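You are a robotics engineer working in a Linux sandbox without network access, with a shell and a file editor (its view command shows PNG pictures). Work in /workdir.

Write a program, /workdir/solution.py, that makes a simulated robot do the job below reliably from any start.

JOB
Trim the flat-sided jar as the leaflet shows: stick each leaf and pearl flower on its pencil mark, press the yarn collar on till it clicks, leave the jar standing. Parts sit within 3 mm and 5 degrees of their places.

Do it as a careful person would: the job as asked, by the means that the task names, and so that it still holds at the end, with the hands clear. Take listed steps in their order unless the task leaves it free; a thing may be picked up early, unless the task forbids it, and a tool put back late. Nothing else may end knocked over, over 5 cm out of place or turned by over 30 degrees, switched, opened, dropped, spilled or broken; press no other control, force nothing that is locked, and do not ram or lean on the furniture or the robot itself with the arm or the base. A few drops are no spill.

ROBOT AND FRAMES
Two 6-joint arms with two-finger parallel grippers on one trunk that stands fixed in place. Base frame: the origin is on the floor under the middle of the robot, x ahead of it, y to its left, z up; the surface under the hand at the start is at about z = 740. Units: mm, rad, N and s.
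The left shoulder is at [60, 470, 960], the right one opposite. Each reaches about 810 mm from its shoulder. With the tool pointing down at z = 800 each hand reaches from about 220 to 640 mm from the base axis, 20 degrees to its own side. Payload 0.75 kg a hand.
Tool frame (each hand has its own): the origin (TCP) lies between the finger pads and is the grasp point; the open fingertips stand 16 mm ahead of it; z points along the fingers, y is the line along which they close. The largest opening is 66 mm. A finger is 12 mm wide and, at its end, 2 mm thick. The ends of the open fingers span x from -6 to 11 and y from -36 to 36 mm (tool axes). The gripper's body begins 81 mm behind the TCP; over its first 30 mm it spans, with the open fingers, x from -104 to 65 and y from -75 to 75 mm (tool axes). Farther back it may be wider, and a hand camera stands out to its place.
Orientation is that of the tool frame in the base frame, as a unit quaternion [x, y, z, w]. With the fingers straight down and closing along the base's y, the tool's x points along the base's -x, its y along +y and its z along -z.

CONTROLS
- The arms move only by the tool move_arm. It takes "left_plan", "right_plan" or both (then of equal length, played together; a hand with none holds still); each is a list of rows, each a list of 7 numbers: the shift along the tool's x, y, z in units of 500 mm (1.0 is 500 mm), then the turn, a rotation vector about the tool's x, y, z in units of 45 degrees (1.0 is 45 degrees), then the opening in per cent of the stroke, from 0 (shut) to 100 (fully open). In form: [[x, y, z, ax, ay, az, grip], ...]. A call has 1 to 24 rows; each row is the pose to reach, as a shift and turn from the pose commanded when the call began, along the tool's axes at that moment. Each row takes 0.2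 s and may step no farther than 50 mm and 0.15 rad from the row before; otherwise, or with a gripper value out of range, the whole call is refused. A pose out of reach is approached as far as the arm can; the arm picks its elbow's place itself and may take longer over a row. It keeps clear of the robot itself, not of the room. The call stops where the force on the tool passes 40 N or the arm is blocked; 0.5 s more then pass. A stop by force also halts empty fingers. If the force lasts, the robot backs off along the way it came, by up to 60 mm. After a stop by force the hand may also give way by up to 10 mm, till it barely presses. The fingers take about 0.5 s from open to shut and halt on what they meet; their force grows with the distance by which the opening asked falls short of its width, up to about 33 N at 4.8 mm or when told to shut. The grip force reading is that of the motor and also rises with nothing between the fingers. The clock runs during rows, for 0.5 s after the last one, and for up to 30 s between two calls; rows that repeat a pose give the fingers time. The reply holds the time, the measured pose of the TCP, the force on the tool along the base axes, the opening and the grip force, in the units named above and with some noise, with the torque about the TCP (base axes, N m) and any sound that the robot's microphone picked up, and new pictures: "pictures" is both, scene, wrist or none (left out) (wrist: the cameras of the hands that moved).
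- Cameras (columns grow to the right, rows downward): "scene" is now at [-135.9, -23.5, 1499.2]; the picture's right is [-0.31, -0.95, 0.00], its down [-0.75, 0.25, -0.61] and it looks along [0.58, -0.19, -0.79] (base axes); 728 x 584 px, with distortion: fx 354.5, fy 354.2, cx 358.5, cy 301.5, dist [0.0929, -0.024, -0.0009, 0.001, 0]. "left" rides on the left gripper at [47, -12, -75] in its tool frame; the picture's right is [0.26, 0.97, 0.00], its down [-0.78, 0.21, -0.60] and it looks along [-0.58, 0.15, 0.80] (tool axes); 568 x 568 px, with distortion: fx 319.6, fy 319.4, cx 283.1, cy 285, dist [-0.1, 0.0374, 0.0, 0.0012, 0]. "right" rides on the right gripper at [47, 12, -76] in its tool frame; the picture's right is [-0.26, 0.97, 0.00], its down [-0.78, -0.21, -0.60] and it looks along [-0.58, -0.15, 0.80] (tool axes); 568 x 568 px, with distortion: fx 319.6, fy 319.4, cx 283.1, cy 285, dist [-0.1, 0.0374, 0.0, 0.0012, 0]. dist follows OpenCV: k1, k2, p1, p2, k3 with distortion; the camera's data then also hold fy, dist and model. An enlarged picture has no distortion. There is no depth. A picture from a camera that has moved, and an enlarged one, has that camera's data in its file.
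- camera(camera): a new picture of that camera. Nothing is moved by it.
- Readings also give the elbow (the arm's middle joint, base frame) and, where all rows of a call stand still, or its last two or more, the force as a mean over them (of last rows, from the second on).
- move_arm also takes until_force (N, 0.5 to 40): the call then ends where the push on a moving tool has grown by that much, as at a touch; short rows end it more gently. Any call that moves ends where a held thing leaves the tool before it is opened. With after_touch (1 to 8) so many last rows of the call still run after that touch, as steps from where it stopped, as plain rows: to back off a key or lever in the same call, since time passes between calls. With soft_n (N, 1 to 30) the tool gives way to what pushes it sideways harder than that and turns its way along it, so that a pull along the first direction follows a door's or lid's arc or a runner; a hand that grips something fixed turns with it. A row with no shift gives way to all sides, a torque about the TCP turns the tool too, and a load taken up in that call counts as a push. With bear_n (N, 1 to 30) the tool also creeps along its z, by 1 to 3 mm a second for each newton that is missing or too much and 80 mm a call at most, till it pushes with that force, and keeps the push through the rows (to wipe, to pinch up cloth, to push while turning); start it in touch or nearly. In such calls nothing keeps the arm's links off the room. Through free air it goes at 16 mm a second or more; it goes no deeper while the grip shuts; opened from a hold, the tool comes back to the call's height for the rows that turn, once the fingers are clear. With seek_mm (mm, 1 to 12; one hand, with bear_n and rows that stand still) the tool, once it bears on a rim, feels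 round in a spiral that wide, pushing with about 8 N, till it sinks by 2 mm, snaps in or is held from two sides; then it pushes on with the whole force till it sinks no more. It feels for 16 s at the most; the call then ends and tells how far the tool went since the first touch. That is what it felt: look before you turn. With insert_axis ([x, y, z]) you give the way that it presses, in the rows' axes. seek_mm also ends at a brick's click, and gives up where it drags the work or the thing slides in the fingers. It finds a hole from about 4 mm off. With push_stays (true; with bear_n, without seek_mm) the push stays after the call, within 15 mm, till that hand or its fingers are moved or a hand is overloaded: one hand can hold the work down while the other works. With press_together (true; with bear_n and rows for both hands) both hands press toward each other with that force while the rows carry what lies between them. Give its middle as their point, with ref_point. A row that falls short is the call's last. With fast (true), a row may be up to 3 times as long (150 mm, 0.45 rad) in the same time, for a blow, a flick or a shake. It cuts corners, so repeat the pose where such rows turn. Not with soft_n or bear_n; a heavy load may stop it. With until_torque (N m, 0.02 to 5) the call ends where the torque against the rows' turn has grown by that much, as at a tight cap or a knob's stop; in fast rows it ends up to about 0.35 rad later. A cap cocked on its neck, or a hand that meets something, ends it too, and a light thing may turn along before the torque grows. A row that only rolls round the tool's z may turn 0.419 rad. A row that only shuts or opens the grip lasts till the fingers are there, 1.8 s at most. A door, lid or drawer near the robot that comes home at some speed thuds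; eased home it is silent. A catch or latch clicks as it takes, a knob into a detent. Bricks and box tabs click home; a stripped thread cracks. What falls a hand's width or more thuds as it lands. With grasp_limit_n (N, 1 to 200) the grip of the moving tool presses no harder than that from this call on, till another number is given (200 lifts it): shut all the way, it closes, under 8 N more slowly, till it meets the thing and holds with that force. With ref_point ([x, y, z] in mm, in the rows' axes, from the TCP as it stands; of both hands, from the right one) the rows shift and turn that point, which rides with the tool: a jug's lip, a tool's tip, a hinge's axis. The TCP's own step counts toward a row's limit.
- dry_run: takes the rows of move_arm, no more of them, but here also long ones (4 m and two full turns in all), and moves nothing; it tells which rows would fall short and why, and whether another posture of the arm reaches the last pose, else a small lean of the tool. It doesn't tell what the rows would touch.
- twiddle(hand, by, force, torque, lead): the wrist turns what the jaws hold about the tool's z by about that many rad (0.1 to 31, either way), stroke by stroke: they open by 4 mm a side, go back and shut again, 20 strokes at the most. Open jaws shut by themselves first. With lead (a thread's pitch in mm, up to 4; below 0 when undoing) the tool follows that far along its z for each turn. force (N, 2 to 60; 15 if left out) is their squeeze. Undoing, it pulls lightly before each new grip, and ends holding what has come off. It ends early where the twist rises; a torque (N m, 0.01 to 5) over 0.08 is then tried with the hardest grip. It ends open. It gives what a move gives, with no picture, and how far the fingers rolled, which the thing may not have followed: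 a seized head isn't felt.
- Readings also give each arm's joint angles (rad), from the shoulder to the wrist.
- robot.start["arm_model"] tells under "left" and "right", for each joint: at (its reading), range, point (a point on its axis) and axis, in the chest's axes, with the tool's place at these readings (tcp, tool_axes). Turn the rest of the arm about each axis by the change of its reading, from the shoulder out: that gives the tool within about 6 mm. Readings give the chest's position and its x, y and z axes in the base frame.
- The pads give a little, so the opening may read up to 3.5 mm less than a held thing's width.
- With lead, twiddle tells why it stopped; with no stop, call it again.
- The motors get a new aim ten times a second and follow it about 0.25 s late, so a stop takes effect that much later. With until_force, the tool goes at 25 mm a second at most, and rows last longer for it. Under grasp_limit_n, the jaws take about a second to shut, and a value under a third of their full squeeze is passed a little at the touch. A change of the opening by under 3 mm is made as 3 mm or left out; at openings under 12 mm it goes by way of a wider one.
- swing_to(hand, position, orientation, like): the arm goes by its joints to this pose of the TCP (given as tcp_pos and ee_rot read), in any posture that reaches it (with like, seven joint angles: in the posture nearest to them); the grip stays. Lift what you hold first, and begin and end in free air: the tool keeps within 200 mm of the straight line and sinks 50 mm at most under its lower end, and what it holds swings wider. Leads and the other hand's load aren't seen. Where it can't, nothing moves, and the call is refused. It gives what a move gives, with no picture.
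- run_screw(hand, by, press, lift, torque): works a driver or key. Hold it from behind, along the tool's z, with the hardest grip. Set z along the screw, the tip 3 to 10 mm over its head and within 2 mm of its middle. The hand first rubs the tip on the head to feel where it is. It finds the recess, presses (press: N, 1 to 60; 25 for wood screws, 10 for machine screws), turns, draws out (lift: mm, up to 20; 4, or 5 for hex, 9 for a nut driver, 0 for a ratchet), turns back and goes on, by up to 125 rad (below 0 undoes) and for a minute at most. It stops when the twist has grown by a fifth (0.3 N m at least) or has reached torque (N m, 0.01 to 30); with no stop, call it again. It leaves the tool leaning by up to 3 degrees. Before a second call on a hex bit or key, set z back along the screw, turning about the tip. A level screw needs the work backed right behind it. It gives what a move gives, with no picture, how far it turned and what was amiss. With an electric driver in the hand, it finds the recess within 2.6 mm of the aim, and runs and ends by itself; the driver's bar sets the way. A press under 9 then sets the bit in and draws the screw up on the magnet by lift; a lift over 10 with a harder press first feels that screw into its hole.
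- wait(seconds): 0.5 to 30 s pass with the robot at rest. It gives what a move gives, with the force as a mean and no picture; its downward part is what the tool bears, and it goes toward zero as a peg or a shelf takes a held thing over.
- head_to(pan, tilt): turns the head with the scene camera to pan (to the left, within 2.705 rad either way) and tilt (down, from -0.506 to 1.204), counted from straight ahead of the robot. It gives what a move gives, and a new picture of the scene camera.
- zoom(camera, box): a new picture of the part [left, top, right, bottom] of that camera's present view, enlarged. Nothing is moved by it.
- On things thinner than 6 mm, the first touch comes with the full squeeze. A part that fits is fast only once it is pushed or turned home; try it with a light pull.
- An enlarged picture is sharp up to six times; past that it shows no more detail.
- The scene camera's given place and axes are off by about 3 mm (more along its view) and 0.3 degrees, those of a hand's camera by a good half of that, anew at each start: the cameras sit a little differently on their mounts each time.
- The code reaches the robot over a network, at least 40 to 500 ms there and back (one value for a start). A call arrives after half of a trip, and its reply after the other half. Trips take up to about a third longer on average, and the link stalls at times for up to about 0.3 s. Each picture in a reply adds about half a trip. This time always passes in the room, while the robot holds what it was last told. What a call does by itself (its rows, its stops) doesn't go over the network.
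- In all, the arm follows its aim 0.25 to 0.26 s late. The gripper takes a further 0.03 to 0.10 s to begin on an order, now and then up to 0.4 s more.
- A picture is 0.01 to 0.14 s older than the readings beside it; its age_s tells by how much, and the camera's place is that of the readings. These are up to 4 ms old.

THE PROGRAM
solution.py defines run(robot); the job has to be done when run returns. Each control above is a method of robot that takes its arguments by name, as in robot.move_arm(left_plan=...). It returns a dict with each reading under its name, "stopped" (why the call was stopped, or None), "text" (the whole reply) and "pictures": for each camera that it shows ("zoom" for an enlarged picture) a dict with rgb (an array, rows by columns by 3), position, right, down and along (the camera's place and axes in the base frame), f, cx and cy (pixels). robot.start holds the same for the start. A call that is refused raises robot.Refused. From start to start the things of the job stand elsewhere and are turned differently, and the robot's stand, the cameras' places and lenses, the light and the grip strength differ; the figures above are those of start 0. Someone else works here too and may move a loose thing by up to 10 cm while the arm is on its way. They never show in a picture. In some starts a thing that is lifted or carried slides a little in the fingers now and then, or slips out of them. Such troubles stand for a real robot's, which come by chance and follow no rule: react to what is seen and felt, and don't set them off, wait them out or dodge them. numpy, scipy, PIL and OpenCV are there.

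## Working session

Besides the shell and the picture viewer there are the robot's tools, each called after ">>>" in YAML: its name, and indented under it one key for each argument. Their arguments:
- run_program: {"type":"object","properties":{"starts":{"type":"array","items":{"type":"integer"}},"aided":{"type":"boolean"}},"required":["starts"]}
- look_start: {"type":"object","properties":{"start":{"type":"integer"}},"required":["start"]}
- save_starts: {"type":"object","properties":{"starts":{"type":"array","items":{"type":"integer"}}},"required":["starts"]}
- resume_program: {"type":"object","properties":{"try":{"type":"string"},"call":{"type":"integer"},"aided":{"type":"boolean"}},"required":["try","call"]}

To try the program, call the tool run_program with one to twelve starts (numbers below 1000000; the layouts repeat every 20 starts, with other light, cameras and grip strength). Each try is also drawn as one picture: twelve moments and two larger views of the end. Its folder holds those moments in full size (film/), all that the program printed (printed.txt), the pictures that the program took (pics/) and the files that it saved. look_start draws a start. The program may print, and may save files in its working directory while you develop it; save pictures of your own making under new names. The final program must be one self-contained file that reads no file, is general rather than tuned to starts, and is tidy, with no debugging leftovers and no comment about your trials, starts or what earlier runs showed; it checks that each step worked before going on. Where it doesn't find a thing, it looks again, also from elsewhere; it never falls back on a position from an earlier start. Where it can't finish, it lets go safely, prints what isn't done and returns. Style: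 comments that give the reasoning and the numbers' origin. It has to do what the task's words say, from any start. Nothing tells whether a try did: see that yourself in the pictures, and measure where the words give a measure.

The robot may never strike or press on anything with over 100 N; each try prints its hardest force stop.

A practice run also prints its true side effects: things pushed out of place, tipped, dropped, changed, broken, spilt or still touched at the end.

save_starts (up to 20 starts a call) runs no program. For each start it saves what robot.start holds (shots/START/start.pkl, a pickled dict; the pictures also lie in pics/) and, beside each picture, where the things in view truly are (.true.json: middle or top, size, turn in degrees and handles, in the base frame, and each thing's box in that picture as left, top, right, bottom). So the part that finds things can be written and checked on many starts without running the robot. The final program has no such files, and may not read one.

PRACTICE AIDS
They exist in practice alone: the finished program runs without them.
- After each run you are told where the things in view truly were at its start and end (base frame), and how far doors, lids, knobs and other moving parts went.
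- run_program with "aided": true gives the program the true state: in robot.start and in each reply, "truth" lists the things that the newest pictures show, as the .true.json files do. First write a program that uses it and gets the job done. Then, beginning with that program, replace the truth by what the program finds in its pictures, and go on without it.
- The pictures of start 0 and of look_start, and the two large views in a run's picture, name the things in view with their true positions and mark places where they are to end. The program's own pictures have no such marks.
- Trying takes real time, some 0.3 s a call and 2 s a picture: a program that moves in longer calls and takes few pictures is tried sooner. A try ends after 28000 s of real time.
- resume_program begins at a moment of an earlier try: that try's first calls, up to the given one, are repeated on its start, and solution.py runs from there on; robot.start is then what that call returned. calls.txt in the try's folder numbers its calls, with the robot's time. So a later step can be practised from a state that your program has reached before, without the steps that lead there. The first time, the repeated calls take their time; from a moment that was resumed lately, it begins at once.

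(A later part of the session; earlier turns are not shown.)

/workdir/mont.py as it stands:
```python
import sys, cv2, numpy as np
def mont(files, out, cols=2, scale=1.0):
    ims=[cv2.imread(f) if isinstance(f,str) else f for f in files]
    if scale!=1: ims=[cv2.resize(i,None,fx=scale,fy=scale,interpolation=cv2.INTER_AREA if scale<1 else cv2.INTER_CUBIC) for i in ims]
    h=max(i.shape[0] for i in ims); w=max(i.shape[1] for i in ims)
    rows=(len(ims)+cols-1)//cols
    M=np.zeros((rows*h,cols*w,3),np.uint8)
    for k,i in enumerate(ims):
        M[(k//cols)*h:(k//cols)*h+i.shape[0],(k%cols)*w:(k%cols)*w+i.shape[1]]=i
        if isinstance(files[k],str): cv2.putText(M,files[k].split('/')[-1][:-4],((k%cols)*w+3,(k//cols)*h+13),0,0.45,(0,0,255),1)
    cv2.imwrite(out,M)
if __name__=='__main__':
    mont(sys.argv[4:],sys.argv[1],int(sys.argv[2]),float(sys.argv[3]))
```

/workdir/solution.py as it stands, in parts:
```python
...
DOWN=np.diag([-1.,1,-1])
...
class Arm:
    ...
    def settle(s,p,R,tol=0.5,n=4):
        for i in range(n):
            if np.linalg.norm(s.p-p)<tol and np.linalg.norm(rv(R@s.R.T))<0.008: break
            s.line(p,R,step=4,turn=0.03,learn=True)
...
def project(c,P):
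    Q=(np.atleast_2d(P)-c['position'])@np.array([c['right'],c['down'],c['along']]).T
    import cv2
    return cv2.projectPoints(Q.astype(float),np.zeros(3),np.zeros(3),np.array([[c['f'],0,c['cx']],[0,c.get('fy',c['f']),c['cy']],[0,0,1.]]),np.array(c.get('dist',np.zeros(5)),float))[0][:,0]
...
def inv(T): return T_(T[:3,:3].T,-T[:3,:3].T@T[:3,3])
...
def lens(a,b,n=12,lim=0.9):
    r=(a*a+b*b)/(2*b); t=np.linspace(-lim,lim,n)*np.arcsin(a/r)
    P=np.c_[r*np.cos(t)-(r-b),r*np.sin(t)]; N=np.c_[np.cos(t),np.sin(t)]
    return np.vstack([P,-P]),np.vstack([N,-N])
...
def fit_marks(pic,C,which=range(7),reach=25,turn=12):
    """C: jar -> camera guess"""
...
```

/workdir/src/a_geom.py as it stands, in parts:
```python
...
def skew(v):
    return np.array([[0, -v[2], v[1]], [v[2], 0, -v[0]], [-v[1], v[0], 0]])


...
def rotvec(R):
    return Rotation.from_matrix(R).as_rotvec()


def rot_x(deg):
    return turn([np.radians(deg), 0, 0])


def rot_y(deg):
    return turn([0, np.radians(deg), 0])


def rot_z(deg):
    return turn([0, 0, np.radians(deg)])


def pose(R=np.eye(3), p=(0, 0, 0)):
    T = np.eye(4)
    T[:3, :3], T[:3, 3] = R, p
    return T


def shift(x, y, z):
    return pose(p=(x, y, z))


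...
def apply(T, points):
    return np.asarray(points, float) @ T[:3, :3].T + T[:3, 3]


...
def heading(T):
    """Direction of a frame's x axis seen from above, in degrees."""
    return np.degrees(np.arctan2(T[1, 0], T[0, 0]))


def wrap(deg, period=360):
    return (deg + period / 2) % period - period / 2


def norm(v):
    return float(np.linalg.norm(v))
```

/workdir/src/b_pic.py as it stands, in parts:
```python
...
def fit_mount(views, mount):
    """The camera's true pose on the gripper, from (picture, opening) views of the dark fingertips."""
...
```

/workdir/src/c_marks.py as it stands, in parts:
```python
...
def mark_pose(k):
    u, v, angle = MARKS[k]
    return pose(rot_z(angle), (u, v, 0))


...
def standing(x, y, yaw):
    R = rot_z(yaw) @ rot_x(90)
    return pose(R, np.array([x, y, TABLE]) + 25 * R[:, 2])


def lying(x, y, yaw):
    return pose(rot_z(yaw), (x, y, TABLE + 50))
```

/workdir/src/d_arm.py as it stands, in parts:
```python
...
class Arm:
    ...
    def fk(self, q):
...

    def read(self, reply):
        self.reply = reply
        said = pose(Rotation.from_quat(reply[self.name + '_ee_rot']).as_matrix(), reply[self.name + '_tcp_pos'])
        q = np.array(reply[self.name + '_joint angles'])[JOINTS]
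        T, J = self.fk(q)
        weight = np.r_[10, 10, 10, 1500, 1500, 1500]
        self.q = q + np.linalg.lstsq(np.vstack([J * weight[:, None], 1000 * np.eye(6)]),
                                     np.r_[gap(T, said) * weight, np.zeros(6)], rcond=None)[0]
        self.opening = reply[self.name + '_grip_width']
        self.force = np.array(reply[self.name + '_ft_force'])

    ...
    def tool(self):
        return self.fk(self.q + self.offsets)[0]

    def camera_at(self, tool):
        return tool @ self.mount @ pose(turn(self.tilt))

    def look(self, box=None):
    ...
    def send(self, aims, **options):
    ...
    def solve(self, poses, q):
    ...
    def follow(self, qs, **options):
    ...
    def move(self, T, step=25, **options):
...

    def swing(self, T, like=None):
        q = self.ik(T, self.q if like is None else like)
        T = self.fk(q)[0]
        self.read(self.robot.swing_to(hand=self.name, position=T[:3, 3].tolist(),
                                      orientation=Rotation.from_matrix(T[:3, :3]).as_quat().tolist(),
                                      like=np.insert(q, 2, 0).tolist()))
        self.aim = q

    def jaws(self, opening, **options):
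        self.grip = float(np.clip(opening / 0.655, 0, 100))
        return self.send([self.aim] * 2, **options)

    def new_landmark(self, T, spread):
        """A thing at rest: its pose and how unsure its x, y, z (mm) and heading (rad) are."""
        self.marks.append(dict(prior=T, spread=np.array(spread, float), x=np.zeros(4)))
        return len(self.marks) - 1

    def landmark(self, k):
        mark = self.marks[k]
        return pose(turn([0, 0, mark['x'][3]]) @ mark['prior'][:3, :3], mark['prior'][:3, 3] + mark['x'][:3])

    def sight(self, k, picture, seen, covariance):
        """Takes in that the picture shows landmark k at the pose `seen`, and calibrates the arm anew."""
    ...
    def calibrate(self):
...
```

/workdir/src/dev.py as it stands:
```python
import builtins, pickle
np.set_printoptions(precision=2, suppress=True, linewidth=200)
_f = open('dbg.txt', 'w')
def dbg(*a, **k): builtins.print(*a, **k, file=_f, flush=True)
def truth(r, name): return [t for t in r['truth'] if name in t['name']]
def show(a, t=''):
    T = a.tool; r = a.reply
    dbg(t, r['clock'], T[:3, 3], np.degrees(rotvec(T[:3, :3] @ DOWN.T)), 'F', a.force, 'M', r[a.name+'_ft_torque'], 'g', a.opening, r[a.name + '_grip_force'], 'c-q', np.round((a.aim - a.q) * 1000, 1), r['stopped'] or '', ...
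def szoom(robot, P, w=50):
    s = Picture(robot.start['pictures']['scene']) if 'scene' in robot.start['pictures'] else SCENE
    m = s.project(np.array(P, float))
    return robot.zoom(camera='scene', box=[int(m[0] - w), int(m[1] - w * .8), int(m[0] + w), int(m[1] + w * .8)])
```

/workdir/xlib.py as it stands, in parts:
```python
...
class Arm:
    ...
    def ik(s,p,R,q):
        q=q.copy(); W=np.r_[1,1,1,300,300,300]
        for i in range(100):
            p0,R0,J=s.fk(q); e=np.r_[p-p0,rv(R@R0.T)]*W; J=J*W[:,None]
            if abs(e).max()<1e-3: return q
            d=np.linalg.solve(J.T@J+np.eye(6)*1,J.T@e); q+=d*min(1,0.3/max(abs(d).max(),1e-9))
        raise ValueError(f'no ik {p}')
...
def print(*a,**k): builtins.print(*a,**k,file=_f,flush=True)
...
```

```bash
cd /workdir; cat > src/e_plan.py <<'E'
NECK = np.array([0, 121.0, -25])
BODY = np.array([(u, v, w) for u in (-38, 0, 38) for v in (0, 36, 73, 110) for w in (0, -50)]
                + [(u, 129, w) for u, w in ((-21, -25), (21, -25), (0, -4), (0, -46))], float)
PAD = np.array([2.7, 0, 6])


def neck_grip(lean, around=0):
    """The tool in the jar's frame: `lean` degrees off the jar's axis, `around` degrees from the marked side."""
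    R = rot_y(around) @ rot_x(lean - 90) @ np.array([[0, -1.0, 0], [-1, 0, 0], [0, 0, -1]])
    return pose(R, NECK - R @ PAD)


def jar_path(start, end, clearance, tip_first):
    """Poses that lift the jar, turn it about its neck, carry it and set it down."""
    def split(T):
        return apply(T, NECK)[:2], heading(T), np.degrees(np.arctan2(T[2, 1], T[2, 2]))

    (a, yaw0, tip0), (b, yaw1, tip1) = split(start), split(end)
    yaw1 = yaw0 + wrap(yaw1 - yaw0)
    n = int(max(norm(b - a) / 15, (abs(yaw1 - yaw0) + abs(tip1 - tip0)) / 5, 4))
    poses = []
    for f in np.linspace(0, 1, n + 1):
        g = f ** tip_first if tip_first >= 1 else 1 - (1 - f) ** (1 / tip_first)
        h = 2 * f - g
        R = rot_z(yaw0 + (yaw1 - yaw0) * h) @ rot_x(tip0 + (tip1 - tip0) * g)
        lowest = ((BODY - NECK) @ R.T)[:, 2].min()
        poses.append(pose(R, np.r_[a + (b - a) * f, TABLE + clearance - lowest] - R @ NECK))
    return poses


E
cat > pl1.py <<'E'
for f in('a_geom','b_pic','c_marks','d_arm','e_plan'): exec(open(f'src/{f}.py').read())
import pickle,json,time
np.set_printoptions(precision=2,suppress=True,linewidth=200)
class R: pass
def load(n):
    r=R(); r.start=pickle.load(open(f'shots/{n}/start.pkl','rb'))
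    th={}
    for c in('scene','left','right'):
        for t in json.load(open(f'shots/{n}/pics/000_{c}.true.json'))['things']: th[(t['name'],tuple(t['centre']))]=t
    return r,list(th.values())
if __name__=='__main__':
  for n in range(20):
    r,th=load(n); g=lambda s:[t for t in th if s in t['name']]
    print(n,[(t['centre'][:2],t['yaw']) for s in('sided','leaf board','flower board','collar') for t in g(s)])
  r,th=load(0); a=Arm(r,'right')
  J=standing(455,-100,-90); G=neck_grip(70); print(J@G)
  for psi,(x,y) in((0,(340,-90)),(45,(408,-68)),(20,(380,-80))):
   for tf in(1,.5,2):
    P=jar_path(J,lying(x,y,psi),10,tf)
    q=a.ik(P[0]@G,np.array([.8,0,1.8,0,.8,0])); qs=a.solve([p@G for p in P],q)
    print(psi,tf,None if qs is None else (qs[1],qs[-1],abs(np.diff(qs,axis=0)).max(),abs(qs[:,4]).min(),qs[:,2].min()))
E
python3 pl1.py
```

```text
0 [([455.0, -100.0], -90.0), ([392.0, 165.0], -92.0), ([462.0, -362.0], -80.0), ([468.0, 189.0], -77.0)]
1 [([455.0, -100.0], -90.0), ([393.0, 181.0], -86.0), ([391.0, -320.0], -87.0), ([271.0, 103.0], -8.0)]
2 [([505.0, -50.0], -90.0), ([458.0, 242.0], -79.0), ([462.0, -260.0], -101.0), ([343.0, 281.0], -163.0)]
3 [([505.0, -50.0], -90.0), ([451.0, 249.0], -89.0), ([485.0, -333.0], -74.0), ([515.0, 284.0], 114.0)]
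4 [([505.0, -50.0], -90.0), ([466.0, 222.0], -98.0), ([508.0, -299.0], -88.0), ([555.0, 254.0], 118.0)]
5 [([505.0, -150.0], -90.0), ([463.0, 147.0], -106.0), ([484.0, -414.0], -91.0), ([534.0, 222.0], -15.0)]
6 [([455.0, 50.0], -90.0), ([397.0, 356.0], -77.0), ([435.0, -231.0], -88.0), ([444.0, 439.0], -30.0)]
7 [([455.0, -100.0], -90.0), ([411.0, 176.0], -86.0), ([380.0, -316.0], -92.0), ([514.0, 232.0], -16.0)]
8 [([455.0, -100.0], -90.0), ([403.0, 179.0], -95.0), ([447.0, -337.0], -104.0), ([499.0, 256.0], 70.0)]
9 [([505.0, -50.0], -90.0), ([470.0, 236.0], -91.0), ([520.0, -277.0], -92.0), ([480.0, 315.0], 156.0)]
10 [([505.0, -50.0], -90.0), ([465.0, 254.0], -106.0), ([454.0, -283.0], -91.0), ([355.0, 277.0], -14.0)]
11 [([455.0, 0.0], -90.0), ([422.0, 282.0], -96.0), ([432.0, -291.0], -77.0), ([548.0, 283.0], -104.0)]
12 [([448.0, -44.0], 5.0), ([430.0, 366.0], -100.0), ([446.0, -244.0], -114.0), ([564.0, 392.0], 78.0)]
13 [([455.0, -100.0], -90.0), ([418.0, 192.0], -100.0), ([472.0, -319.0], -87.0), ([498.0, 273.0], -56.0)]
14 [([455.0, -150.0], -90.0), ([408.0, 143.0], -101.0), ([428.0, -403.0], -89.0), ([502.0, 232.0], -117.0)]
15 [([505.0, -50.0], -90.0), ([476.0, 247.0], -76.0), ([495.0, -364.0], -100.0), ([543.0, 324.0], -68.0)]
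16 [([427.0, -96.0], -3.0), ([421.0, 287.0], -105.0), ([457.0, -297.0], -101.0), ([510.0, 353.0], -63.0)]
17 [([505.0, -50.0], -90.0), ([468.0, 249.0], -104.0), ([504.0, -277.0], -102.0), ([587.0, 329.0], 20.0)]
18 [([455.0, -50.0], -90.0), ([403.0, 213.0], -93.0), ([427.0, -303.0], -119.0), ([448.0, 282.0], 121.0)]
19 [([405.0, -150.0], -90.0), ([379.0, 128.0], -96.0), ([422.0, -455.0], -90.0), ([446.0, 201.0], -75.0)]
[[  -0.34   -0.      0.94  450.29]
 [  -0.      1.      0.   -100.  ]
 [  -0.94    0.     -0.34  865.59]
 [   0.      0.      0.      1.  ]]
0 1 None
0 0.5 None
0 2 None
45 1 (array([ 1.07,  0.62,  1.8 , -1.71,  0.98,  2.37]), array([ 1.2 ,  1.07,  0.79, -0.32,  1.43, -1.09]), np.float64(0.3863188893058861), np.float64(0.19343939054252926), np.float64(0.793233772199943))
45 0.5 None
45 2 None
20 1 None
20 0.5 None
20 2 None
```

```bash
cd /workdir; python3 - <<'E'
s=open('src/e_plan.py').read()
s=s.replace("    return pose(R, NECK - R @ PAD)","    a = np.radians(lean)\n    return pose(R, np.array([0, 112.8 + 6 * np.sin(a) + 10 * np.cos(a), -25]) - R @ PAD)")
s+='''def view(point, R, distance):
    """The tool's pose from which the camera sees the point just over the fingertips."""
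    return pose(R, point - R @ [47 - 0.25 * distance, 0, distance - 75])


'''
open('src/e_plan.py','w').write(s)
s=open('src/d_arm.py').read()
s=s.replace("    def read(self, reply):","""    def posture(self, T):
        \"\"\"The joints for the pose T with the elbow up and the wrist bent down, or None.\"\"\"
        d = T[:3, 3] - 200 * T[:3, 2] - self.points[1]
        reach = norm(d)
        if reach > 598:
            return None
        bend = np.arccos(reach / 606)
        q = np.array([np.arctan2(d[1], d[0]), 1.375 - bend - np.arcsin(d[2] / reach), 2 * bend + 0.195, 0, 0, 0])
        local = self.fk(q)[0][:3, :3].T @ T[:3, :3]
        q[3:] = Rotation.from_matrix(local).as_euler('ZYZ')
        return self.ik(T, q)

    def read(self, reply):""")
s=s.replace("q = self.ik(T, self.q if like is None else like)","q = self.posture(T) if like is None else self.ik(T, like)")
open('src/d_arm.py','w').write(s)
E
cat > t.py <<'E'
from pl1 import *
r,th=load(0)
for h in('right','left'):
    a=Arm(r,h)
    for q in([.8,.3,1.5,.7,1.,-.4],[-.5,.8,1.0,-1.7,1.3,2.4]):
        q=np.array(q); T=a.fk(q)[0]; print(q,a.posture(T))
        d = T[:3, 3] - 200 * T[:3, 2] - a.points[1]; reach=norm(d);bend = np.arccos(reach / 606)
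        q0 = np.array([np.arctan2(d[1], d[0]), 1.375 - bend - np.arcsin(d[2] / reach), 2 * bend + 0.195, 0, 0, 0])
        print(q0[:3],Rotation.from_matrix(a.fk(q0)[0][:3, :3].T @ T[:3, :3]).as_euler('ZYZ'))
E
python3 t.py
```

```text
[ 0.8  0.3  1.5  0.7  1.  -0.4] [ 0.8  0.3  1.5  0.7  1.  -0.4]
[0.8  0.29 1.5 ] [ 0.7   1.01 -0.39]
[-0.5  0.8  1.  -1.7  1.3  2.4] [-0.5  0.8  1.  -1.7  1.3  2.4]
[-0.5  0.8  1. ] [-1.7  1.3  2.4]
[ 0.8  0.3  1.5  0.7  1.  -0.4] None
[-0.8   0.29  1.5 ] [-0.4   1.96  1.68]
[-0.5  0.8  1.  -1.7  1.3  2.4] None
[0.5 0.8 1. ] [ 1.46  2.27 -2.39]
```

```bash
cd /workdir; python3 - <<'E'
s=open('src/d_arm.py').read()
s=s.replace("""        q = np.array([np.arctan2(d[1], d[0]), 1.375 - bend - np.arcsin(d[2] / reach), 2 * bend + 0.195, 0, 0, 0])
        local = self.fk(q)[0][:3, :3].T @ T[:3, :3]
        q[3:] = Rotation.from_matrix(local).as_euler('ZYZ')
""","""        mirror = self.axes[0, 2]
        q = np.array([mirror * np.arctan2(d[1], d[0]), 1.385 - bend - np.arcsin(d[2] / reach), 2 * bend + 0.195, 0, 0, 0])
        wrist = Rotation.from_matrix(self.fk(q)[0][:3, :3].T @ T[:3, :3])
        q[3:] = wrist.as_euler('ZYZ') * [mirror, 1, mirror]
""")
open('src/d_arm.py','w').write(s)
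E
python3 t.py | grep -v '^\[[^]]*\] \[[^]]*\]$' ; python3 t.py | sed -n '5p;7p'
cat > src/x1.py <<'E'
def calibrate_fingers(a):
    views=[]
    for w in (66,20):
        a.jaws(w); views.append((a.look([134,70,434,370]),a.opening))
    old=a.mount; a.mount,ok=fit_mount(views,a.mount); d=inv(old)@a.mount
    dbg('mount',d[:3,3],np.degrees(rotvec(d[:3,:3])),ok); a.jaws(66)
def see_face(a,k,which=range(7),reach=25):
    p=a.look(); g=a.landmark(k); T,hits,cov=fit_marks(p,g,which,reach)
    lever=np.eye(6); lever[:3,3:]=skew(T[:3,:3]@FACE_MIDDLE); cov=lever@cov@lever.T
    before=gap(g@pose(p=FACE_MIDDLE),T@pose(p=FACE_MIDDLE))
    if hits.sum()>10*len(which): T=a.sight(k,p,T,cov)
    dbg('face',hits,'before',before[:3],np.degrees(before[3:]),'sd',np.sqrt(np.diag(cov))*[1,1,1,57,57,57],'off',np.degrees(a.offsets),a.marks[k]['x'])
    return T
def run(robot):
    L,Rr=Arm(robot,'left'),Arm(robot,'right')
    L.swing(pose(DOWN,[300,400,1000])); Rr.swing(pose(DOWN,[300,-500,1000]))
    r=robot.camera(camera='scene'); t=truth(r,'sided')[0]; J=standing(*t['centre'][:2],t['yaw'])
    a=Rr
    k=a.new_landmark(J,[5,5,.3,.05])
    first=True
    for az,lean in((30,30),(0,45),(55,45)):
        a.swing(view(apply(J,FACE_MIDDLE),rot_z(az)@rot_y(-lean)@DOWN,230))
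        see_face(a,k,reach=45 if first else 20); first=False
    a.swing(pose(rot_z(40)@DOWN,[430,-120,950]))
    calibrate_fingers(a); a.calibrate(); dbg(np.degrees(a.offsets),a.marks[k]['x'])
    J=a.landmark(k); G=neck_grip(0,20)
    a.move(J@G@shift(0,0,-40)); a.look(); a.move(J@G,step=10); show(a,'at'); dbg(gap(a.tool,J@G)); a.move(J@G); show(a,'at'); dbg(gap(a.tool,J@G)); a.look()
    a.jaws(0); show(a,'shut'); a.look(); szoom(robot,apply(J,NECK))
    G=inv(J)@a.tool
    J2=standing(390,-50,45); P=jar_path(J,J2,12,1)
    a.move(P[0]@G,step=6); show(a,'lifted'); a.read(robot.wait(seconds=1)); show(a,'wait')
    a.follow(a.solve([p@G for p in P[1:]],a.q)); show(a,'carried'); r=szoom(robot,apply(J2,NECK)); dbg(truth(r,'sided'))
    a.move(shift(0,0,-2)@J2@G,step=5); show(a,'down'); a.jaws(66); show(a,'open'); a.move(shift(0,0,90)@a.tool)
    r=szoom(robot,apply(J2,NECK)); dbg(truth(r,'sided'))
    k=a.new_landmark(J2,[5,5,.3,.05])
    a.move(view(apply(J2,FACE_MIDDLE),rot_z(135)@rot_y(-45)@DOWN,230)); see_face(a,k)
    J=a.landmark(k); G=neck_grip(70)
    a.move(J@G@shift(0,0,-50)); a.look(); a.move(J@G,step=10); show(a,'at'); dbg(gap(a.tool,J@G)); a.move(J@G); show(a,'at'); dbg(gap(a.tool,J@G)); a.look()
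    a.jaws(0); show(a,'shut'); a.look(); szoom(robot,apply(J,NECK))
    G=inv(J)@a.tool
    J3=J@shift(0,0,-50)@pose(rot_x(-90))@shift(0,0,50); dbg(J3)
    P=jar_path(J,J3,15,1)
    a.move(P[0]@G,step=6); show(a,'lifted'); a.follow(a.solve([p@G for p in P[1:]],a.q)); show(a,'tipped'); r=szoom(robot,apply(J3,FACE_MIDDLE)); dbg(truth(r,'sided')); a.look()
    a.read(robot.wait(seconds=5)); show(a,'wait'); r=szoom(robot,apply(J3,FACE_MIDDLE)); dbg(truth(r,'sided')); a.look()
    a.move(shift(0,0,-2)@J3@G,step=5); show(a,'down'); a.jaws(56); show(a,'open'); a.move(a.tool@shift(0,0,-80))
    r=szoom(robot,apply(J3,FACE_MIDDLE)); dbg(truth(r,'sided')); a.look()
    a.move(pose(rot_z(90)@DOWN,[330,-120,950]))
    pickle.dump((a.offsets,a.mount,a.tilt,a.aim),open('cal.pkl','wb'))
E
cat > mk.sh <<'E'
#!/bin/bash
cd /workdir; cat src/[a-w]_*.py src/dev.py src/$1.py > solution.py; python3 -m pyflakes solution.py 2>/dev/null | head; python3 -c "import ast;ast.parse(open('solution.py').read())"
E
chmod +x mk.sh; ./mk.sh x1
```

```text
[ 0.8  0.3  1.5  0.7  1.  -0.4] [ 0.8  0.3  1.5  0.7  1.  -0.4]
[-0.5  0.8  1.  -1.7  1.3  2.4] [-0.5  0.8  1.  -1.7  1.3  2.4]
```

>>> run_program:
  starts: [0]
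  aided: true

```text
start 0: the program crashed; ended at 61 s after 49 calls; force stops 0; side effects: trim jar is still touched; picture: runs/010_start0/film.png
truly, at the start (base frame, mm): flat-sided jar middle [455.0, -100.0, 804.0], turned -90.0 degrees; glitter leaf middle [326.0, 132.0, 772.0], turned -92.0 degrees; glitter leaf middle [391.0, 130.0, 772.0], turned -92.0 degrees; glitter leaf middle [456.0, 128.0, 772.0], turned -92.0 degrees; large pearl flower middle [409.0, -325.0, 773.0], turned -80.0 degrees; large pearl flower middle [423.0, -399.0, 773.0], turned -63.0 degrees; large pearl flower middle [483.0, -312.0, 773.0], turned -46.0 degrees; large pearl flower middle [497.0, -386.0, 773.0], turned -29.0 degrees; yarn collar middle [468.0, 189.0, 766.0], turned -77.0 degrees; leaf board middle [392.0, 165.0, 755.0], turned -92.0 degrees; jar leaflet middle [710.0, 5.0, 873.0], turned -78.0 degrees; flower board middle [462.0, -362.0, 755.0], turned -80.0 degrees
truly, at the end (base frame, mm): flat-sided jar middle [324.0, 8.0, 774.0], turned 45.0 degrees; glitter leaf middle [326.0, 132.0, 772.0], turned -92.0 degrees; glitter leaf middle [391.0, 130.0, 772.0], turned -92.0 degrees; glitter leaf middle [456.0, 129.0, 772.0], turned -92.0 degrees; large pearl flower middle [423.0, -399.0, 773.0], turned -63.0 degrees; large pearl flower middle [483.0, -312.0, 773.0], turned -46.0 degrees; yarn collar middle [468.0, 189.0, 766.0], turned -77.0 degrees; leaf board middle [392.0, 165.0, 755.0], turned -92.0 degrees; jar leaflet middle [710.0, 5.0, 873.0], turned -78.0 degrees
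Traceback (most recent call last):
  File "solution.py", line 550, in run
    a.move(shift(0,0,-2)@J3@G,step=5); show(a,'down'); a.jaws(56); show(a,'open'); a.move(a.tool@shift(0,0,-80))
    ~~~~~~^^^^^^^^^^^^^^^^^^^^^^^^^^^
  File "solution.py", line 398, in move
    raise ValueError('out of reach')
ValueError: out of reach
```

```bash
cd /workdir; D=$(ls -d runs/*|tail -1); cat $D/dbg.txt; ls $D/pics | grep png | tr '\n' ' '
```

```text
face [18. 24. 24.  8. 16.  7.  7.] before [1.24 1.27 3.38] [ 0.51 -0.48 -0.99] sd [0.15 0.08 0.17 0.04 0.09 0.11] off [ 0.06  0.26 -0.09  0.28  0.47 -0.21] [-0.87 -0.47 -0.   -0.02]
face [23. 24. 24. 24. 22. 24. 23.] before [-1.66  1.53  0.93] [ 0.68 -0.38  0.49] sd [0.13 0.03 0.1  0.03 0.08 0.1 ] off [-0.39 -0.03  0.23  0.77  0.31 -1.85] [-1.41 -1.05  0.05  0.  ]
face [ 3. 10. 23.  9. 12.  6. 11.] before [ 0.41 -1.4  -0.72] [-0.35  0.19 -0.41] sd [0.15 0.18 0.16 0.06 0.07 0.1 ] off [-0.45  0.35 -0.32  0.9   0.56 -2.13] [0.17 0.65 0.22 0.  ]
mount [ 2.14 -1.68 -0.28] [-0.09 -0.09  0.13] 0.875
[-0.51  0.06 -0.13  1.03  0.58 -2.12] [-0.62  0.17  0.09 -0.01]
at 23.4 [454.76 -98.17 867.05] [-0.12 -0.02 19.68] F [-1.6 -1.4  5. ] M [0.05, -0.02, 0.02] g 65.8 0.2 c-q [-0.2 -3.4 -5.2  6.   0.8 -0.6]  []
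[ 2.16 -0.9   1.84  0.    0.   -0.  ]
at 24.2 [455.59 -99.08 867.2 ] [-0.26  0.56 19.89] F [-4.7 -4.3  0.3] M [0.02, -0.01, -0.02] g 66.1 0.1 c-q [ -5.6 -11.6  -5.5   2.4  -6.5  -0.6]  []
[ 1.34  0.01  1.7   0.01 -0.01 -0.  ]
shut 25.8 [456.46 -99.37 867.  ] [-0.23  0.51 19.9 ] F [-4.1 -3.4  1. ] M [0.06, 0.0, 0.02] g 41.6 33.5 c-q [ -4.2 -12.8  -4.    2.5  -5.8   1. ]  []
lifted 27.2 [ 455.73 -101.04  871.93] [-0.59  1.19 19.69] F [-0.7 -0.9 -4.7] M [0.06, -0.08, 0.04] g 41.6 32.9 c-q [ -2.3 -37.7 -16.    1.2   5.3  -0.6]  []
wait 28.8 [ 455.74 -100.96  872.62] [-0.6   1.14 19.7 ] F [ 0.6  1.1 -4.2] M [0.08, -0.08, 0.01] g 41.6 33.2 c-q [ -2.7 -36.7 -15.5   1.9   4.6  -0.9]  []
carried 35.6 [385.63 -50.5  868.06] [ -0.46   1.54 155.45] F [ 4.8  5.5 -3.3] M [-0.01, 0.02, 0.03] g 41.3 32.8 c-q [  0.7 -42.8  -4.4   1.1  -1.4  -5.5]  []
[{'name': 'flat-sided jar', 'centre': [387.0, -52.0, 806.0], 'size': [76.0, 50.0, 129.0], 'yaw': 46.0, 'tilt': 1, 'foot_top_z': [741.0, 871.0]}]
down 36.5 [387.14 -48.92 867.04] [ -0.7    0.29 155.32] F [1.9 3.5 4.8] M [-0.25, 0.1, -0.06] g 41.3 33.4 c-q [ -6.3 -25.7   9.    5.  -16.3  -4.7]  []
open 37.8 [387.86 -48.02 867.04] [ -0.99  -0.47 155.31] F [2.2 5.7 3.8] M [-0.22, 0.12, -0.01] g 66.1 0.1 c-q [ -6.  -22.2   2.6   4.2  -3.2  -4.5]  []
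[{'name': 'flat-sided jar', 'centre': [389.0, -50.0, 804.0], 'size': [76.0, 50.0, 129.0], 'yaw': 46.0, 'tilt': 0, 'foot_top_z': [740.0, 869.0]}]
face [24. 24. 24. 24. 23. 22. 23.] before [-0.87 -0.99 -0.26] [-0.01 -0.01  0.56] sd [0.09 0.11 0.1  0.06 0.06 0.1 ] off [-0.52  0.02 -0.09  1.04  0.57 -2.1 ] [-0.85 -0.98 -0.02  0.01]
at 45.8 [390.85 -52.73 865.47] [ 80.51 -32.74 114.96] F [5.6 3.  1. ] M [0.02, 0.06, 0.08] g 66.1 0.1 c-q [  0.1 -30.7   7.7   3.6  -6.3  -3.4]  []
[ 1.5  -1.72  0.96 -0.    0.   -0.  ]
at 46.6 [393.14 -54.43 865.59] [ 80.21 -33.15 114.44] F [5.3 3.9 0.8] M [0.06, 0.08, 0.11] g 66.1 0.1 c-q [ -3.1 -27.3   0.6   0.1  -1.2   6.3]  []
[-0.79 -0.02  0.85 -0.   -0.    0.01]
shut 48.5 [393.21 -54.64 865.68] [ 80.16 -33.16 114.29] F [0.8 0.6 0.2] M [0.17, 0.05, -0.11] g 41.6 33.2 c-q [ -2.5 -25.7  -2.5  -0.6   0.4   5.9]  []
[[  0.7   -0.71   0.   371.15]
 [  0.71   0.7   -0.   -33.63]
 [  0.     0.     1.   789.98]
 [  0.     0.     0.     1.  ]]
lifted 50.1 [391.59 -56.1  870.45] [ 80.58 -31.84 113.51] F [ 6.   3.9 -5. ] M [0.04, -0.08, -0.11] g 41.6 32.9 c-q [ -2.2 -45.4   1.7   7.    4.5   2.2]  []
tipped 54.3 [279.94  51.45 780.6 ] [-23.3   10.11 133.26] F [ -2.8 -11.5   0.3] M [0.12, 0.09, -0.08] g 41.6 33.4 c-q [  5.6  -6.3 -26.  -11.4   3.7  -4.8]  []
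[{'name': 'flat-sided jar', 'centre': [323.0, 8.0, 775.0], 'size': [76.0, 50.0, 129.0], 'yaw': 45.0, 'tilt': 88, 'foot_top_z': [747.0, 802.0]}]
wait 60.3 [280.35  51.5  780.31] [-23.5   10.17 133.22] F [ -2.5 -10.   -0.2] M [0.11, 0.08, -0.07] g 41.6 33.0 c-q [  5.4 -10.6 -18.9  -8.9  -0.2  -4.3]  []
[{'name': 'flat-sided jar', 'centre': [324.0, 8.0, 774.0], 'size': [76.0, 50.0, 129.0], 'yaw': 45.0, 'tilt': 88, 'foot_top_z': [747.0, 802.0]}]
000_left.png 000_right.png 000_scene.png 003_scene.png 005_right.png 007_right.png 010_right.png 013_zoom.png 016_zoom.png 019_right.png 023_right.png 025_right.png 026_zoom.png 033_zoom.png 037_zoom.png 040_right.png 042_right.png 045_right.png 048_right.png 049_zoom.png 053_zoom.png 054_right.png 057_zoom.png 058_right.png 
```

```bash
cd /workdir; D=$(ls -d runs/*|tail -1); python3 mont.py pics/m.png 4 0.7 $D/pics/{005_right,007_right,010_right,019_right,025_right,026_zoom,040_right,042_right,048_right,049_zoom,053_zoom,054_right}.png
```

```text
(no output)
```

View /workdir/pics/m.png

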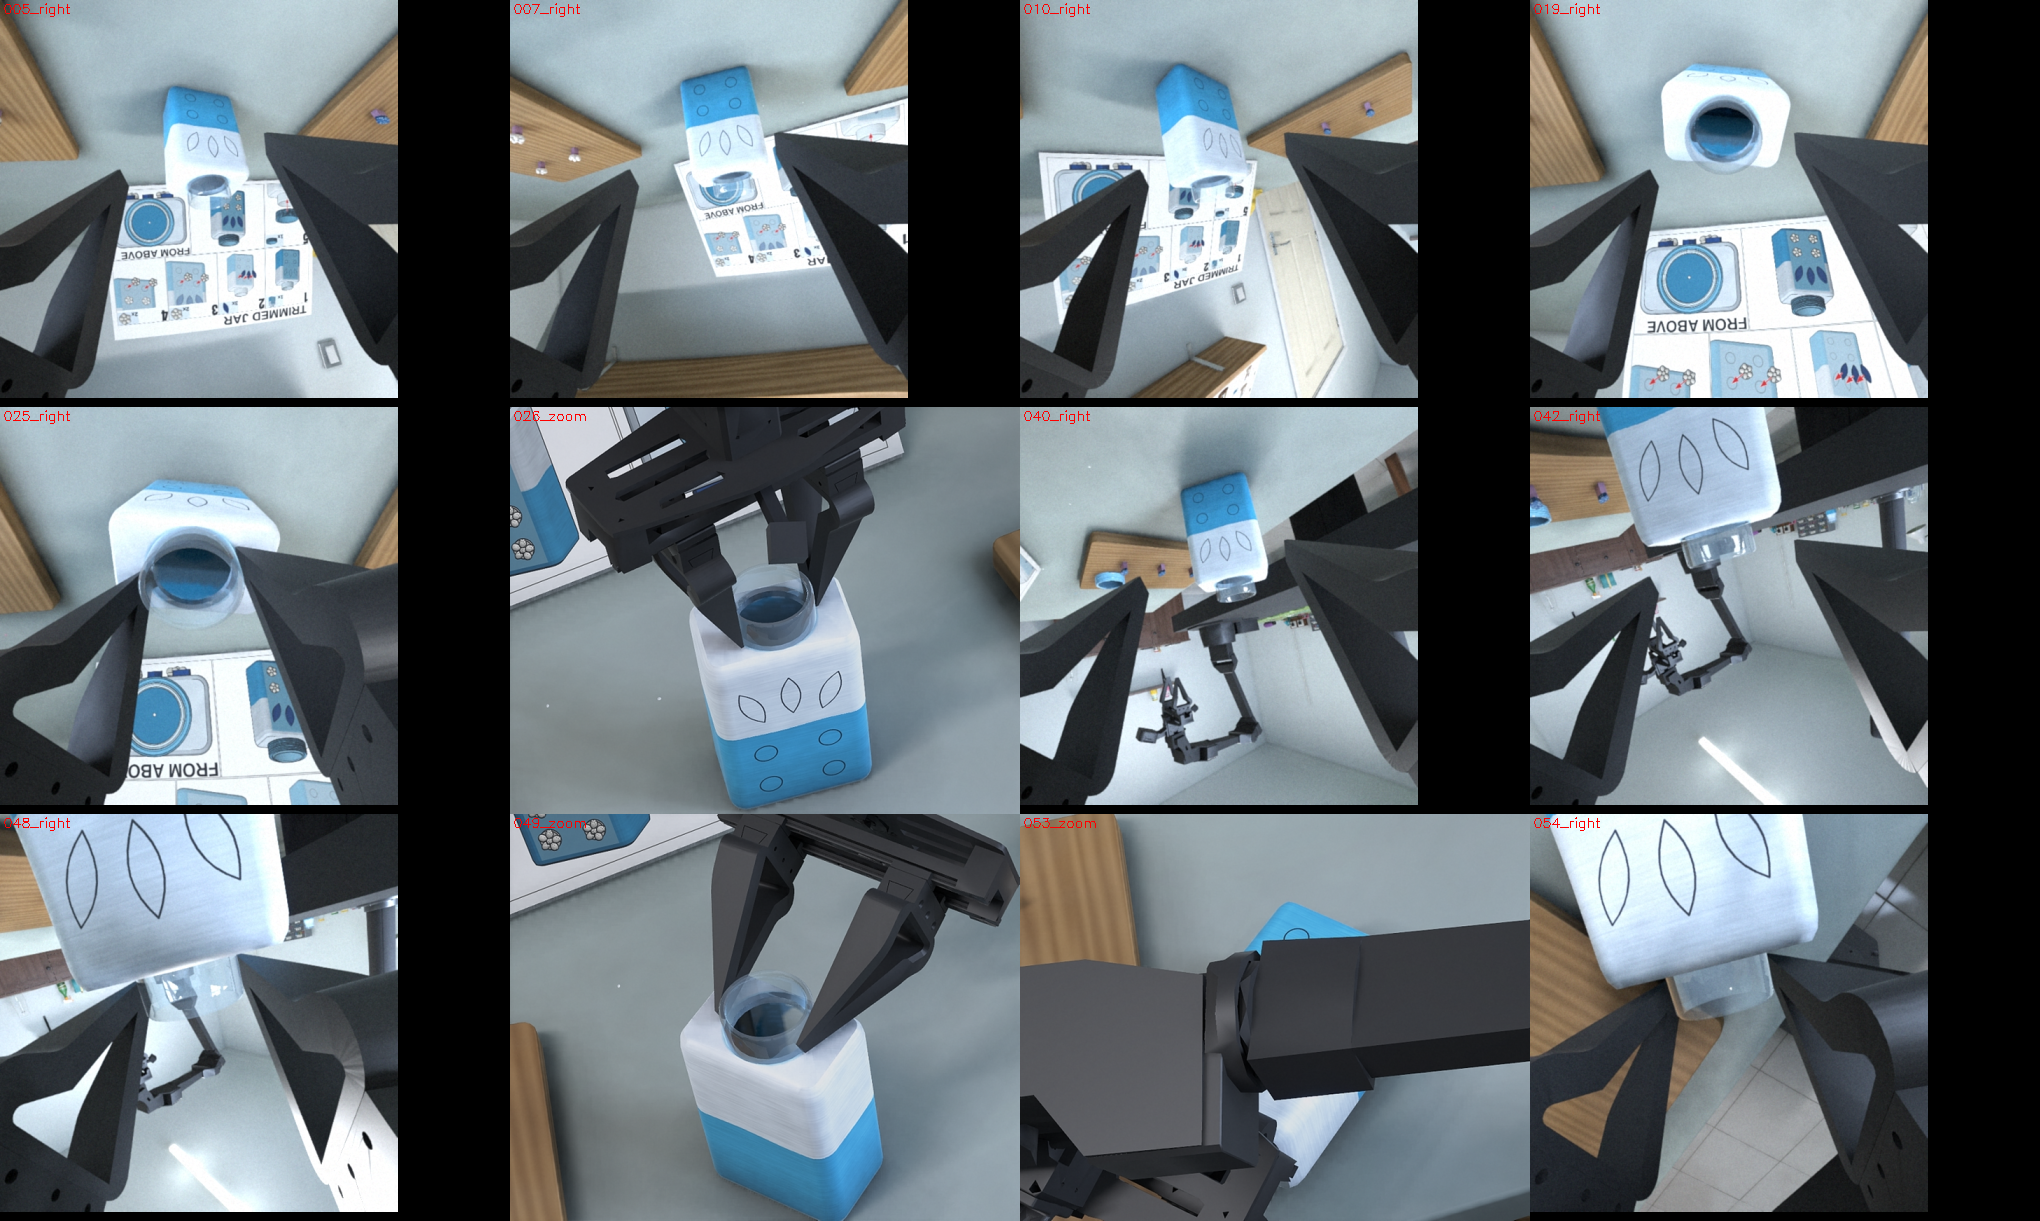

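```bash
cd /workdir; df -h . | tail -1
cat >> src/dev.py <<'E'
class Rec:
    """records every reply; replays the first n of an earlier record"""
    def __init__(s, robot, replay=None, n=0):
        s.robot = robot; s.Refused = getattr(robot, 'Refused', RuntimeError); s.old = []
        s.out = open('rec.pkl', 'wb'); s.n = 0
        if replay:
            f = open(replay + '/rec.pkl', 'rb')
            try:
                while len(s.old) <= n: s.old.append(pickle.load(f))
            except EOFError: pass
            first = s.old.pop(0); s.start = unpack(first[2]); pickle.dump(first, s.out)
        else:
            s.start = robot.start; pickle.dump(('start', {}, pack(s.start)), s.out)
    def __getattr__(s, name):
        def call(**k):
            s.n += 1
            if s.old:
                item = s.old.pop(0)
                if item[0] != name: raise RuntimeError(f'replay diverged at {s.n}: {item[0]} vs {name}')
                pickle.dump(item, s.out); s.out.flush()
                if item[2] is None: raise s.Refused('replayed')
                return unpack(item[2])
            try: r = getattr(s.robot, name)(**k)
            except s.Refused as e:
                dbg('REFUSED', name, e); pickle.dump((name, k, None), s.out); raise
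            pickle.dump((name, k, pack(r)), s.out); s.out.flush()
            return r
        return call
def pack(r):
    r = dict(r); r['pictures'] = {c: dict(p, rgb=cv2.imencode('.png', np.asarray(p['rgb']))[1]) for c, p in (r.get('pictures') or {}).items()}; return r
def unpack(r):
    r = dict(r); r['pictures'] = {c: dict(p, rgb=cv2.imdecode(p['rgb'], 1)) for c, p in r['pictures'].items()}; return r
def records(path):
    f = open(path + '/rec.pkl', 'rb')
    try:
        while True: yield pickle.load(f)
    except EOFError: pass
E
python3 - <<'E'
s=open('src/d_arm.py').read()
s=s.replace("    def swing(self, T, like=None):","""    def settle(self, T, within=0.6, tries=6):
        \"\"\"Small moves till the readings agree with T; each one teaches how far the joints lag.\"\"\"
        for _ in range(tries):
            miss = gap(self.tool, T)
            if norm(miss[:3]) < within and norm(miss[3:]) < 0.012:
                return True
            before = self.q
            wanted = self.ik(T, before) - before
            self.move(T, step=5)
            for i in np.flatnonzero(abs(wanted) > 4e-4):
                way = np.sign(wanted[i])
                stuck = (self.q[i] - before[i]) * way < 7e-4
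                self.lag[int(way > 0), i] = self.aim[i] - self.q[i] + way * 1e-3 * stuck
        return False

    def swing(self, T, like=None):""")
open('src/d_arm.py','w').write(s)
s=open('src/x1.py').read()
open('src/x2.py','w').write(s.split('def run')[0].replace("p=a.look(); g=a.landmark(k);","g=a.landmark(k); p=zoom_on(a,apply(g,BODY),reach*.4);")+'''
def zoom_on(a,pts,pad=0):
    a.lens.T=a.camera_at(a.tool); uv=a.lens.project(pts); lo,hi=uv.min(0),uv.max(0)
    half=np.clip((hi-lo).max()/2+pad*320/norm(pts.mean(0)-a.lens.T[:3,3]),48,283); c=np.clip((lo+hi)/2,half,567-half)
    return a.look([*(c-half),*(c+half)])
TIP=np.array([3.5,0,16])
def hand(p,az): 
    R=rot_z(az)@DOWN; return pose(R,np.array(p)-R@TIP)
def go(a,T,t='',**k):
    a.move(T); ok=a.settle(T,**k); dbg(t,a.robot.n,'miss',gap(a.tool,T)*[1,1,1,57,57,57],ok)
def run(robot):
    robot=Rec(robot)
    L,Rr=Arm(robot,'left'),Arm(robot,'right')
    L.swing(pose(DOWN,[300,400,1000])); Rr.swing(pose(DOWN,[300,-500,1000]))
    r=robot.camera(camera='scene'); t=truth(r,'sided')[0]; J=standing(*t['centre'][:2],t['yaw'])
    leaves=truth(r,'glitter'); flowers=truth(r,'pearl')
    a=Rr
    k=a.new_landmark(J,[.3,.3,.3,.01])
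    first=True
    for az,lean in((30,35),(0,50),(45,50)):
        a.swing(view(apply(J,FACE_MIDDLE),rot_z(az)@rot_y(-lean)@DOWN,230))
        see_face(a,k,reach=45 if first else 20); first=False
    a.swing(pose(rot_z(40)@DOWN,[430,-120,950]))
    calibrate_fingers(a); a.calibrate(); dbg(np.degrees(a.offsets),a.marks[k]['x'])
    J=a.landmark(k); G=neck_grip(0,20)
    a.move(J@G@shift(0,0,-40)); go(a,J@G,'neck',within=1.5)
    a.jaws(0); G=inv(J)@a.tool
    J2=standing(425,-95,45); P=jar_path(J,J2,15,1)
    a.move(P[0]@G,step=6); a.follow(a.solve([p@G for p in P[1:]],a.q))
    a.move(shift(0,0,-2)@J2@G,step=5); a.jaws(66); a.move(shift(0,0,90)@a.tool)
    k=a.new_landmark(J2,[5,5,.3,.05])
    a.move(view(apply(J2,FACE_MIDDLE),rot_z(125)@rot_y(-45)@DOWN,200)); see_face(a,k)
    J=a.landmark(k); G=neck_grip(70)
    a.move(J@G@shift(0,0,-50)); go(a,J@G,'neck',within=1.5)
    a.jaws(0); G=inv(J)@a.tool
    J3=J@shift(0,0,-50)@pose(rot_x(-90))@shift(0,0,50); dbg(J3)
    P=jar_path(J,J3,15,1)
    a.move(P[0]@G,step=6); a.follow(a.solve([p@G for p in P[1:]],a.q))
    a.move(shift(0,0,-1)@J3@G,step=5); show(a,'down'); a.jaws(56); show(a,'open'); a.move(shift(20,-30,80)@a.tool); a.jaws(66)
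    a.swing(pose(DOWN,[300,-500,1000]))
    r=szoom(robot,apply(J3,FACE_MIDDLE)); t=truth(r,'sided')[0]; dbg(t)
    J=lying(*(np.array(t['centre'])-rot_z(t['yaw'])@[0,64.5,0])[:2],t['yaw'])
    for a,parts,az0 in((L,leaves,-55),(Rr,flowers,55)):
        k=a.new_landmark(J,[.5,.5,.3,.01]); first=True
        for az,lean,dist in((0,20,250),(50,25,200),(-50,25,200),(0,0,150)):
            a.swing(view(apply(J,FACE_MIDDLE),rot_z(az0)@rot_y(-lean)@rot_z(az)@DOWN,dist))
            see_face(a,k,reach=45 if first else 20); first=False
        if a is L:
            a.move(shift(0,60,50)@a.tool); calibrate_fingers(a); a.calibrate(); dbg(np.degrees(a.offsets),a.marks[k]['x'])
        a.move(shift(0,0,60)@a.tool)
        for i,t in enumerate(parts):
            m=i+(0 if a is L else 3); dbg('PART',m,robot.n,t)
            az=t['yaw'] if a is L else t['yaw']+144
            c=np.array([*t['centre'][:2],771.2])
            a.jaws(30); a.move(hand(c+[0,0,90],az)); a.look(); a.move(hand(c+[0,0,25],az)); a.look([134,20,434,320]); go(a,hand(c,az),'pick'); a.look([184,90,384,290])
            a.jaws(0,grasp_limit_n=12); show(a,'shut'); G=inv(pose(rot_z(az),[*c[:2],770]))@a.tool; a.look([184,90,384,290])
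            a.move(shift(0,0,70)@a.tool,step=10); show(a,'lifted'); a.look([184,90,384,290])
            M=a.landmark(k)@mark_pose(m)@pose(rot_z(-90 if a is L else 0))
            if m in(2,6): M=M@shift(0,5,0) if m==2 else M@shift(8,0,0)
            a.move(shift(0,0,45)@M@G); see_face(a,k,range(m,7),10)
            M=a.landmark(k)@mark_pose(m)@pose(rot_z(-90 if a is L else 0))
            if m in(2,6): M=M@shift(0,5,0) if m==2 else M@shift(8,0,0)
            go(a,shift(0,0,2)@M@G,'hover'); a.look([184,90,384,290])
            if m not in(1,4):
                for d in ((0,-1.5) if m==3 else (0,-2,-4,-7,-10,-14)):
                    a.send([a.ik(shift(0,0,d)@M@G,a.q)+a.lag[1]*[0,1,1,0,0,0]]); show(a,f'press {d} z={gap(M@G,a.tool)[:3]}')
                a.look([184,90,384,290])
                if m==5:
                    for d in(0,5,10,15,25):
                        a.move(shift(0,0,d)@M@G); show(a,f'pull {d} z={gap(M@G,a.tool)[:3]}')
                    szoom(robot,M[:3,3]); a.look([184,90,384,290])
                a.move(M@G)
            a.jaws(a.opening+6); show(a,'open'); a.move(shift(0,0,30)@a.tool,step=8); r=robot.zoom(camera=a.name,box=[134,20,434,320]); dbg(truth(r,'glitter' if a is L else 'pearl'),M[:3,3],heading(M))
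            if m==4:
                a.jaws(0); go(a,shift(0,0,8)@M@G,'over')
                for d in (4,2,0,-3,-6,-10):
                    a.send([a.ik(shift(0,0,d)@M@G,a.q)+a.lag[1]*[0,1,1,0,0,0]]); show(a,f'press {d} z={gap(M@G,a.tool)[:3]}')
                a.move(shift(0,0,30)@M@G,step=8); a.look([134,20,434,320])
            a.move(shift(0,0,40)@a.tool)
        a.jaws(66,grasp_limit_n=200)
        if a is L: a.swing(pose(DOWN,[300,400,1000]))
    a.move(view(apply(J,FACE_MIDDLE),rot_z(90)@DOWN,170)); zoom_on(a,apply(J,BODY))
    J=a.landmark(k); G=neck_grip(75)
    a.move(shift(20,-20,60)@J@G); a.jaws(58); go(a,J@G,'neck',within=1.5); a.look()
    a.jaws(0); show(a,'shut'); G=inv(J)@a.tool
    J2=standing(400,-50,45); P=jar_path(J,J2,15,1)
    a.move(P[0]@G,step=6); a.follow(a.solve([p@G for p in P[1:]],a.q)); a.look()
    a.move(shift(0,0,-2)@J2@G,step=5); a.jaws(66); a.move(a.tool@shift(0,0,-80)); r=robot.camera(camera='right'); dbg(r['truth'])
''')
E
./mk.sh x2
```

```text
/dev/vda        252G  1.6G   80G   2% /
```

>>> run_program:
  starts: [0]
  aided: true

```text
start 0: the program crashed; ended at 8 s after 7 calls; force stops 0; side effects: none; picture: runs/011_start0/film.png
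truly, at the start (base frame, mm): flat-sided jar middle [455.0, -100.0, 804.0], turned -90.0 degrees; glitter leaf middle [326.0, 132.0, 772.0], turned -92.0 degrees; glitter leaf middle [391.0, 130.0, 772.0], turned -92.0 degrees; glitter leaf middle [456.0, 128.0, 772.0], turned -92.0 degrees; large pearl flower middle [409.0, -325.0, 773.0], turned -80.0 degrees; large pearl flower middle [423.0, -399.0, 773.0], turned -63.0 degrees; large pearl flower middle [483.0, -312.0, 773.0], turned -46.0 degrees; large pearl flower middle [497.0, -386.0, 773.0], turned -29.0 degrees; yarn collar middle [468.0, 189.0, 766.0], turned -77.0 degrees; leaf board middle [392.0, 165.0, 755.0], turned -92.0 degrees; jar leaflet middle [710.0, 5.0, 873.0], turned -78.0 degrees; flower board middle [462.0, -362.0, 755.0], turned -80.0 degrees
truly, at the end (base frame, mm): flat-sided jar middle [455.0, -100.0, 804.0], turned -90.0 degrees; glitter leaf middle [326.0, 132.0, 772.0], turned -92.0 degrees; glitter leaf middle [391.0, 130.0, 772.0], turned -92.0 degrees; glitter leaf middle [456.0, 128.0, 772.0], turned -92.0 degrees; large pearl flower middle [409.0, -325.0, 773.0], turned -80.0 degrees; large pearl flower middle [483.0, -312.0, 773.0], turned -46.0 degrees; large pearl flower middle [497.0, -386.0, 773.0], turned -29.0 degrees; yarn collar middle [468.0, 189.0, 766.0], turned -77.0 degrees; leaf board middle [392.0, 165.0, 755.0], turned -92.0 degrees; flower board middle [462.0, -362.0, 755.0], turned -80.0 degrees; jar leaflet middle [710.0, 5.0, 873.0], turned -78.0 degrees
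Traceback (most recent call last):
  File "solution.py", line 591, in run
    a.swing(view(apply(J,FACE_MIDDLE),rot_z(az)@rot_y(-lean)@DOWN,230))
    ~~~~~~~^^^^^^^^^^^^^^^^^^^^^^^^^^^^^^^^^^^^^^^^^^^^^^^^^^^^^^^^^^^^
  File "solution.py", line 418, in swing
    T = self.fk(q)[0]
        ~~~~~~~^^^
  File "solution.py", line 301, in fk
    R = R @ turn(axis * (q[i] - self.zero[i]))
                         ~^^^
TypeError: 'NoneType' object is not subscriptable
```

```bash
cd /workdir; D=$(ls -d runs/*|tail -1); cut -c1-230 $D/dbg.txt; ls $D/pics | grep png | tr '\n' ' '
```

```text
face [24. 24. 24. 24. 24. 24. 24.] before [0.07 2.24 3.66] [ 0.71 -0.23 -0.8 ] sd [0.09 0.06 0.1  0.03 0.04 0.04] off [-0.27  0.3  -0.02  0.3   0.09 -1.07] [-0.01  0.   -0.01 -0.01]
face [24. 24. 24. 24. 24. 24. 24.] before [-2.07  1.7  -0.66] [ 0.32 -0.09  0.35] sd [0.1  0.02 0.07 0.02 0.08 0.09] off [-0.55  0.2  -0.    0.67  0.2  -1.79] [-0.07 -0.07  0.04  0.  ]
000_left.png 000_right.png 000_scene.png 003_scene.png 005_zoom.png 007_zoom.png 
```

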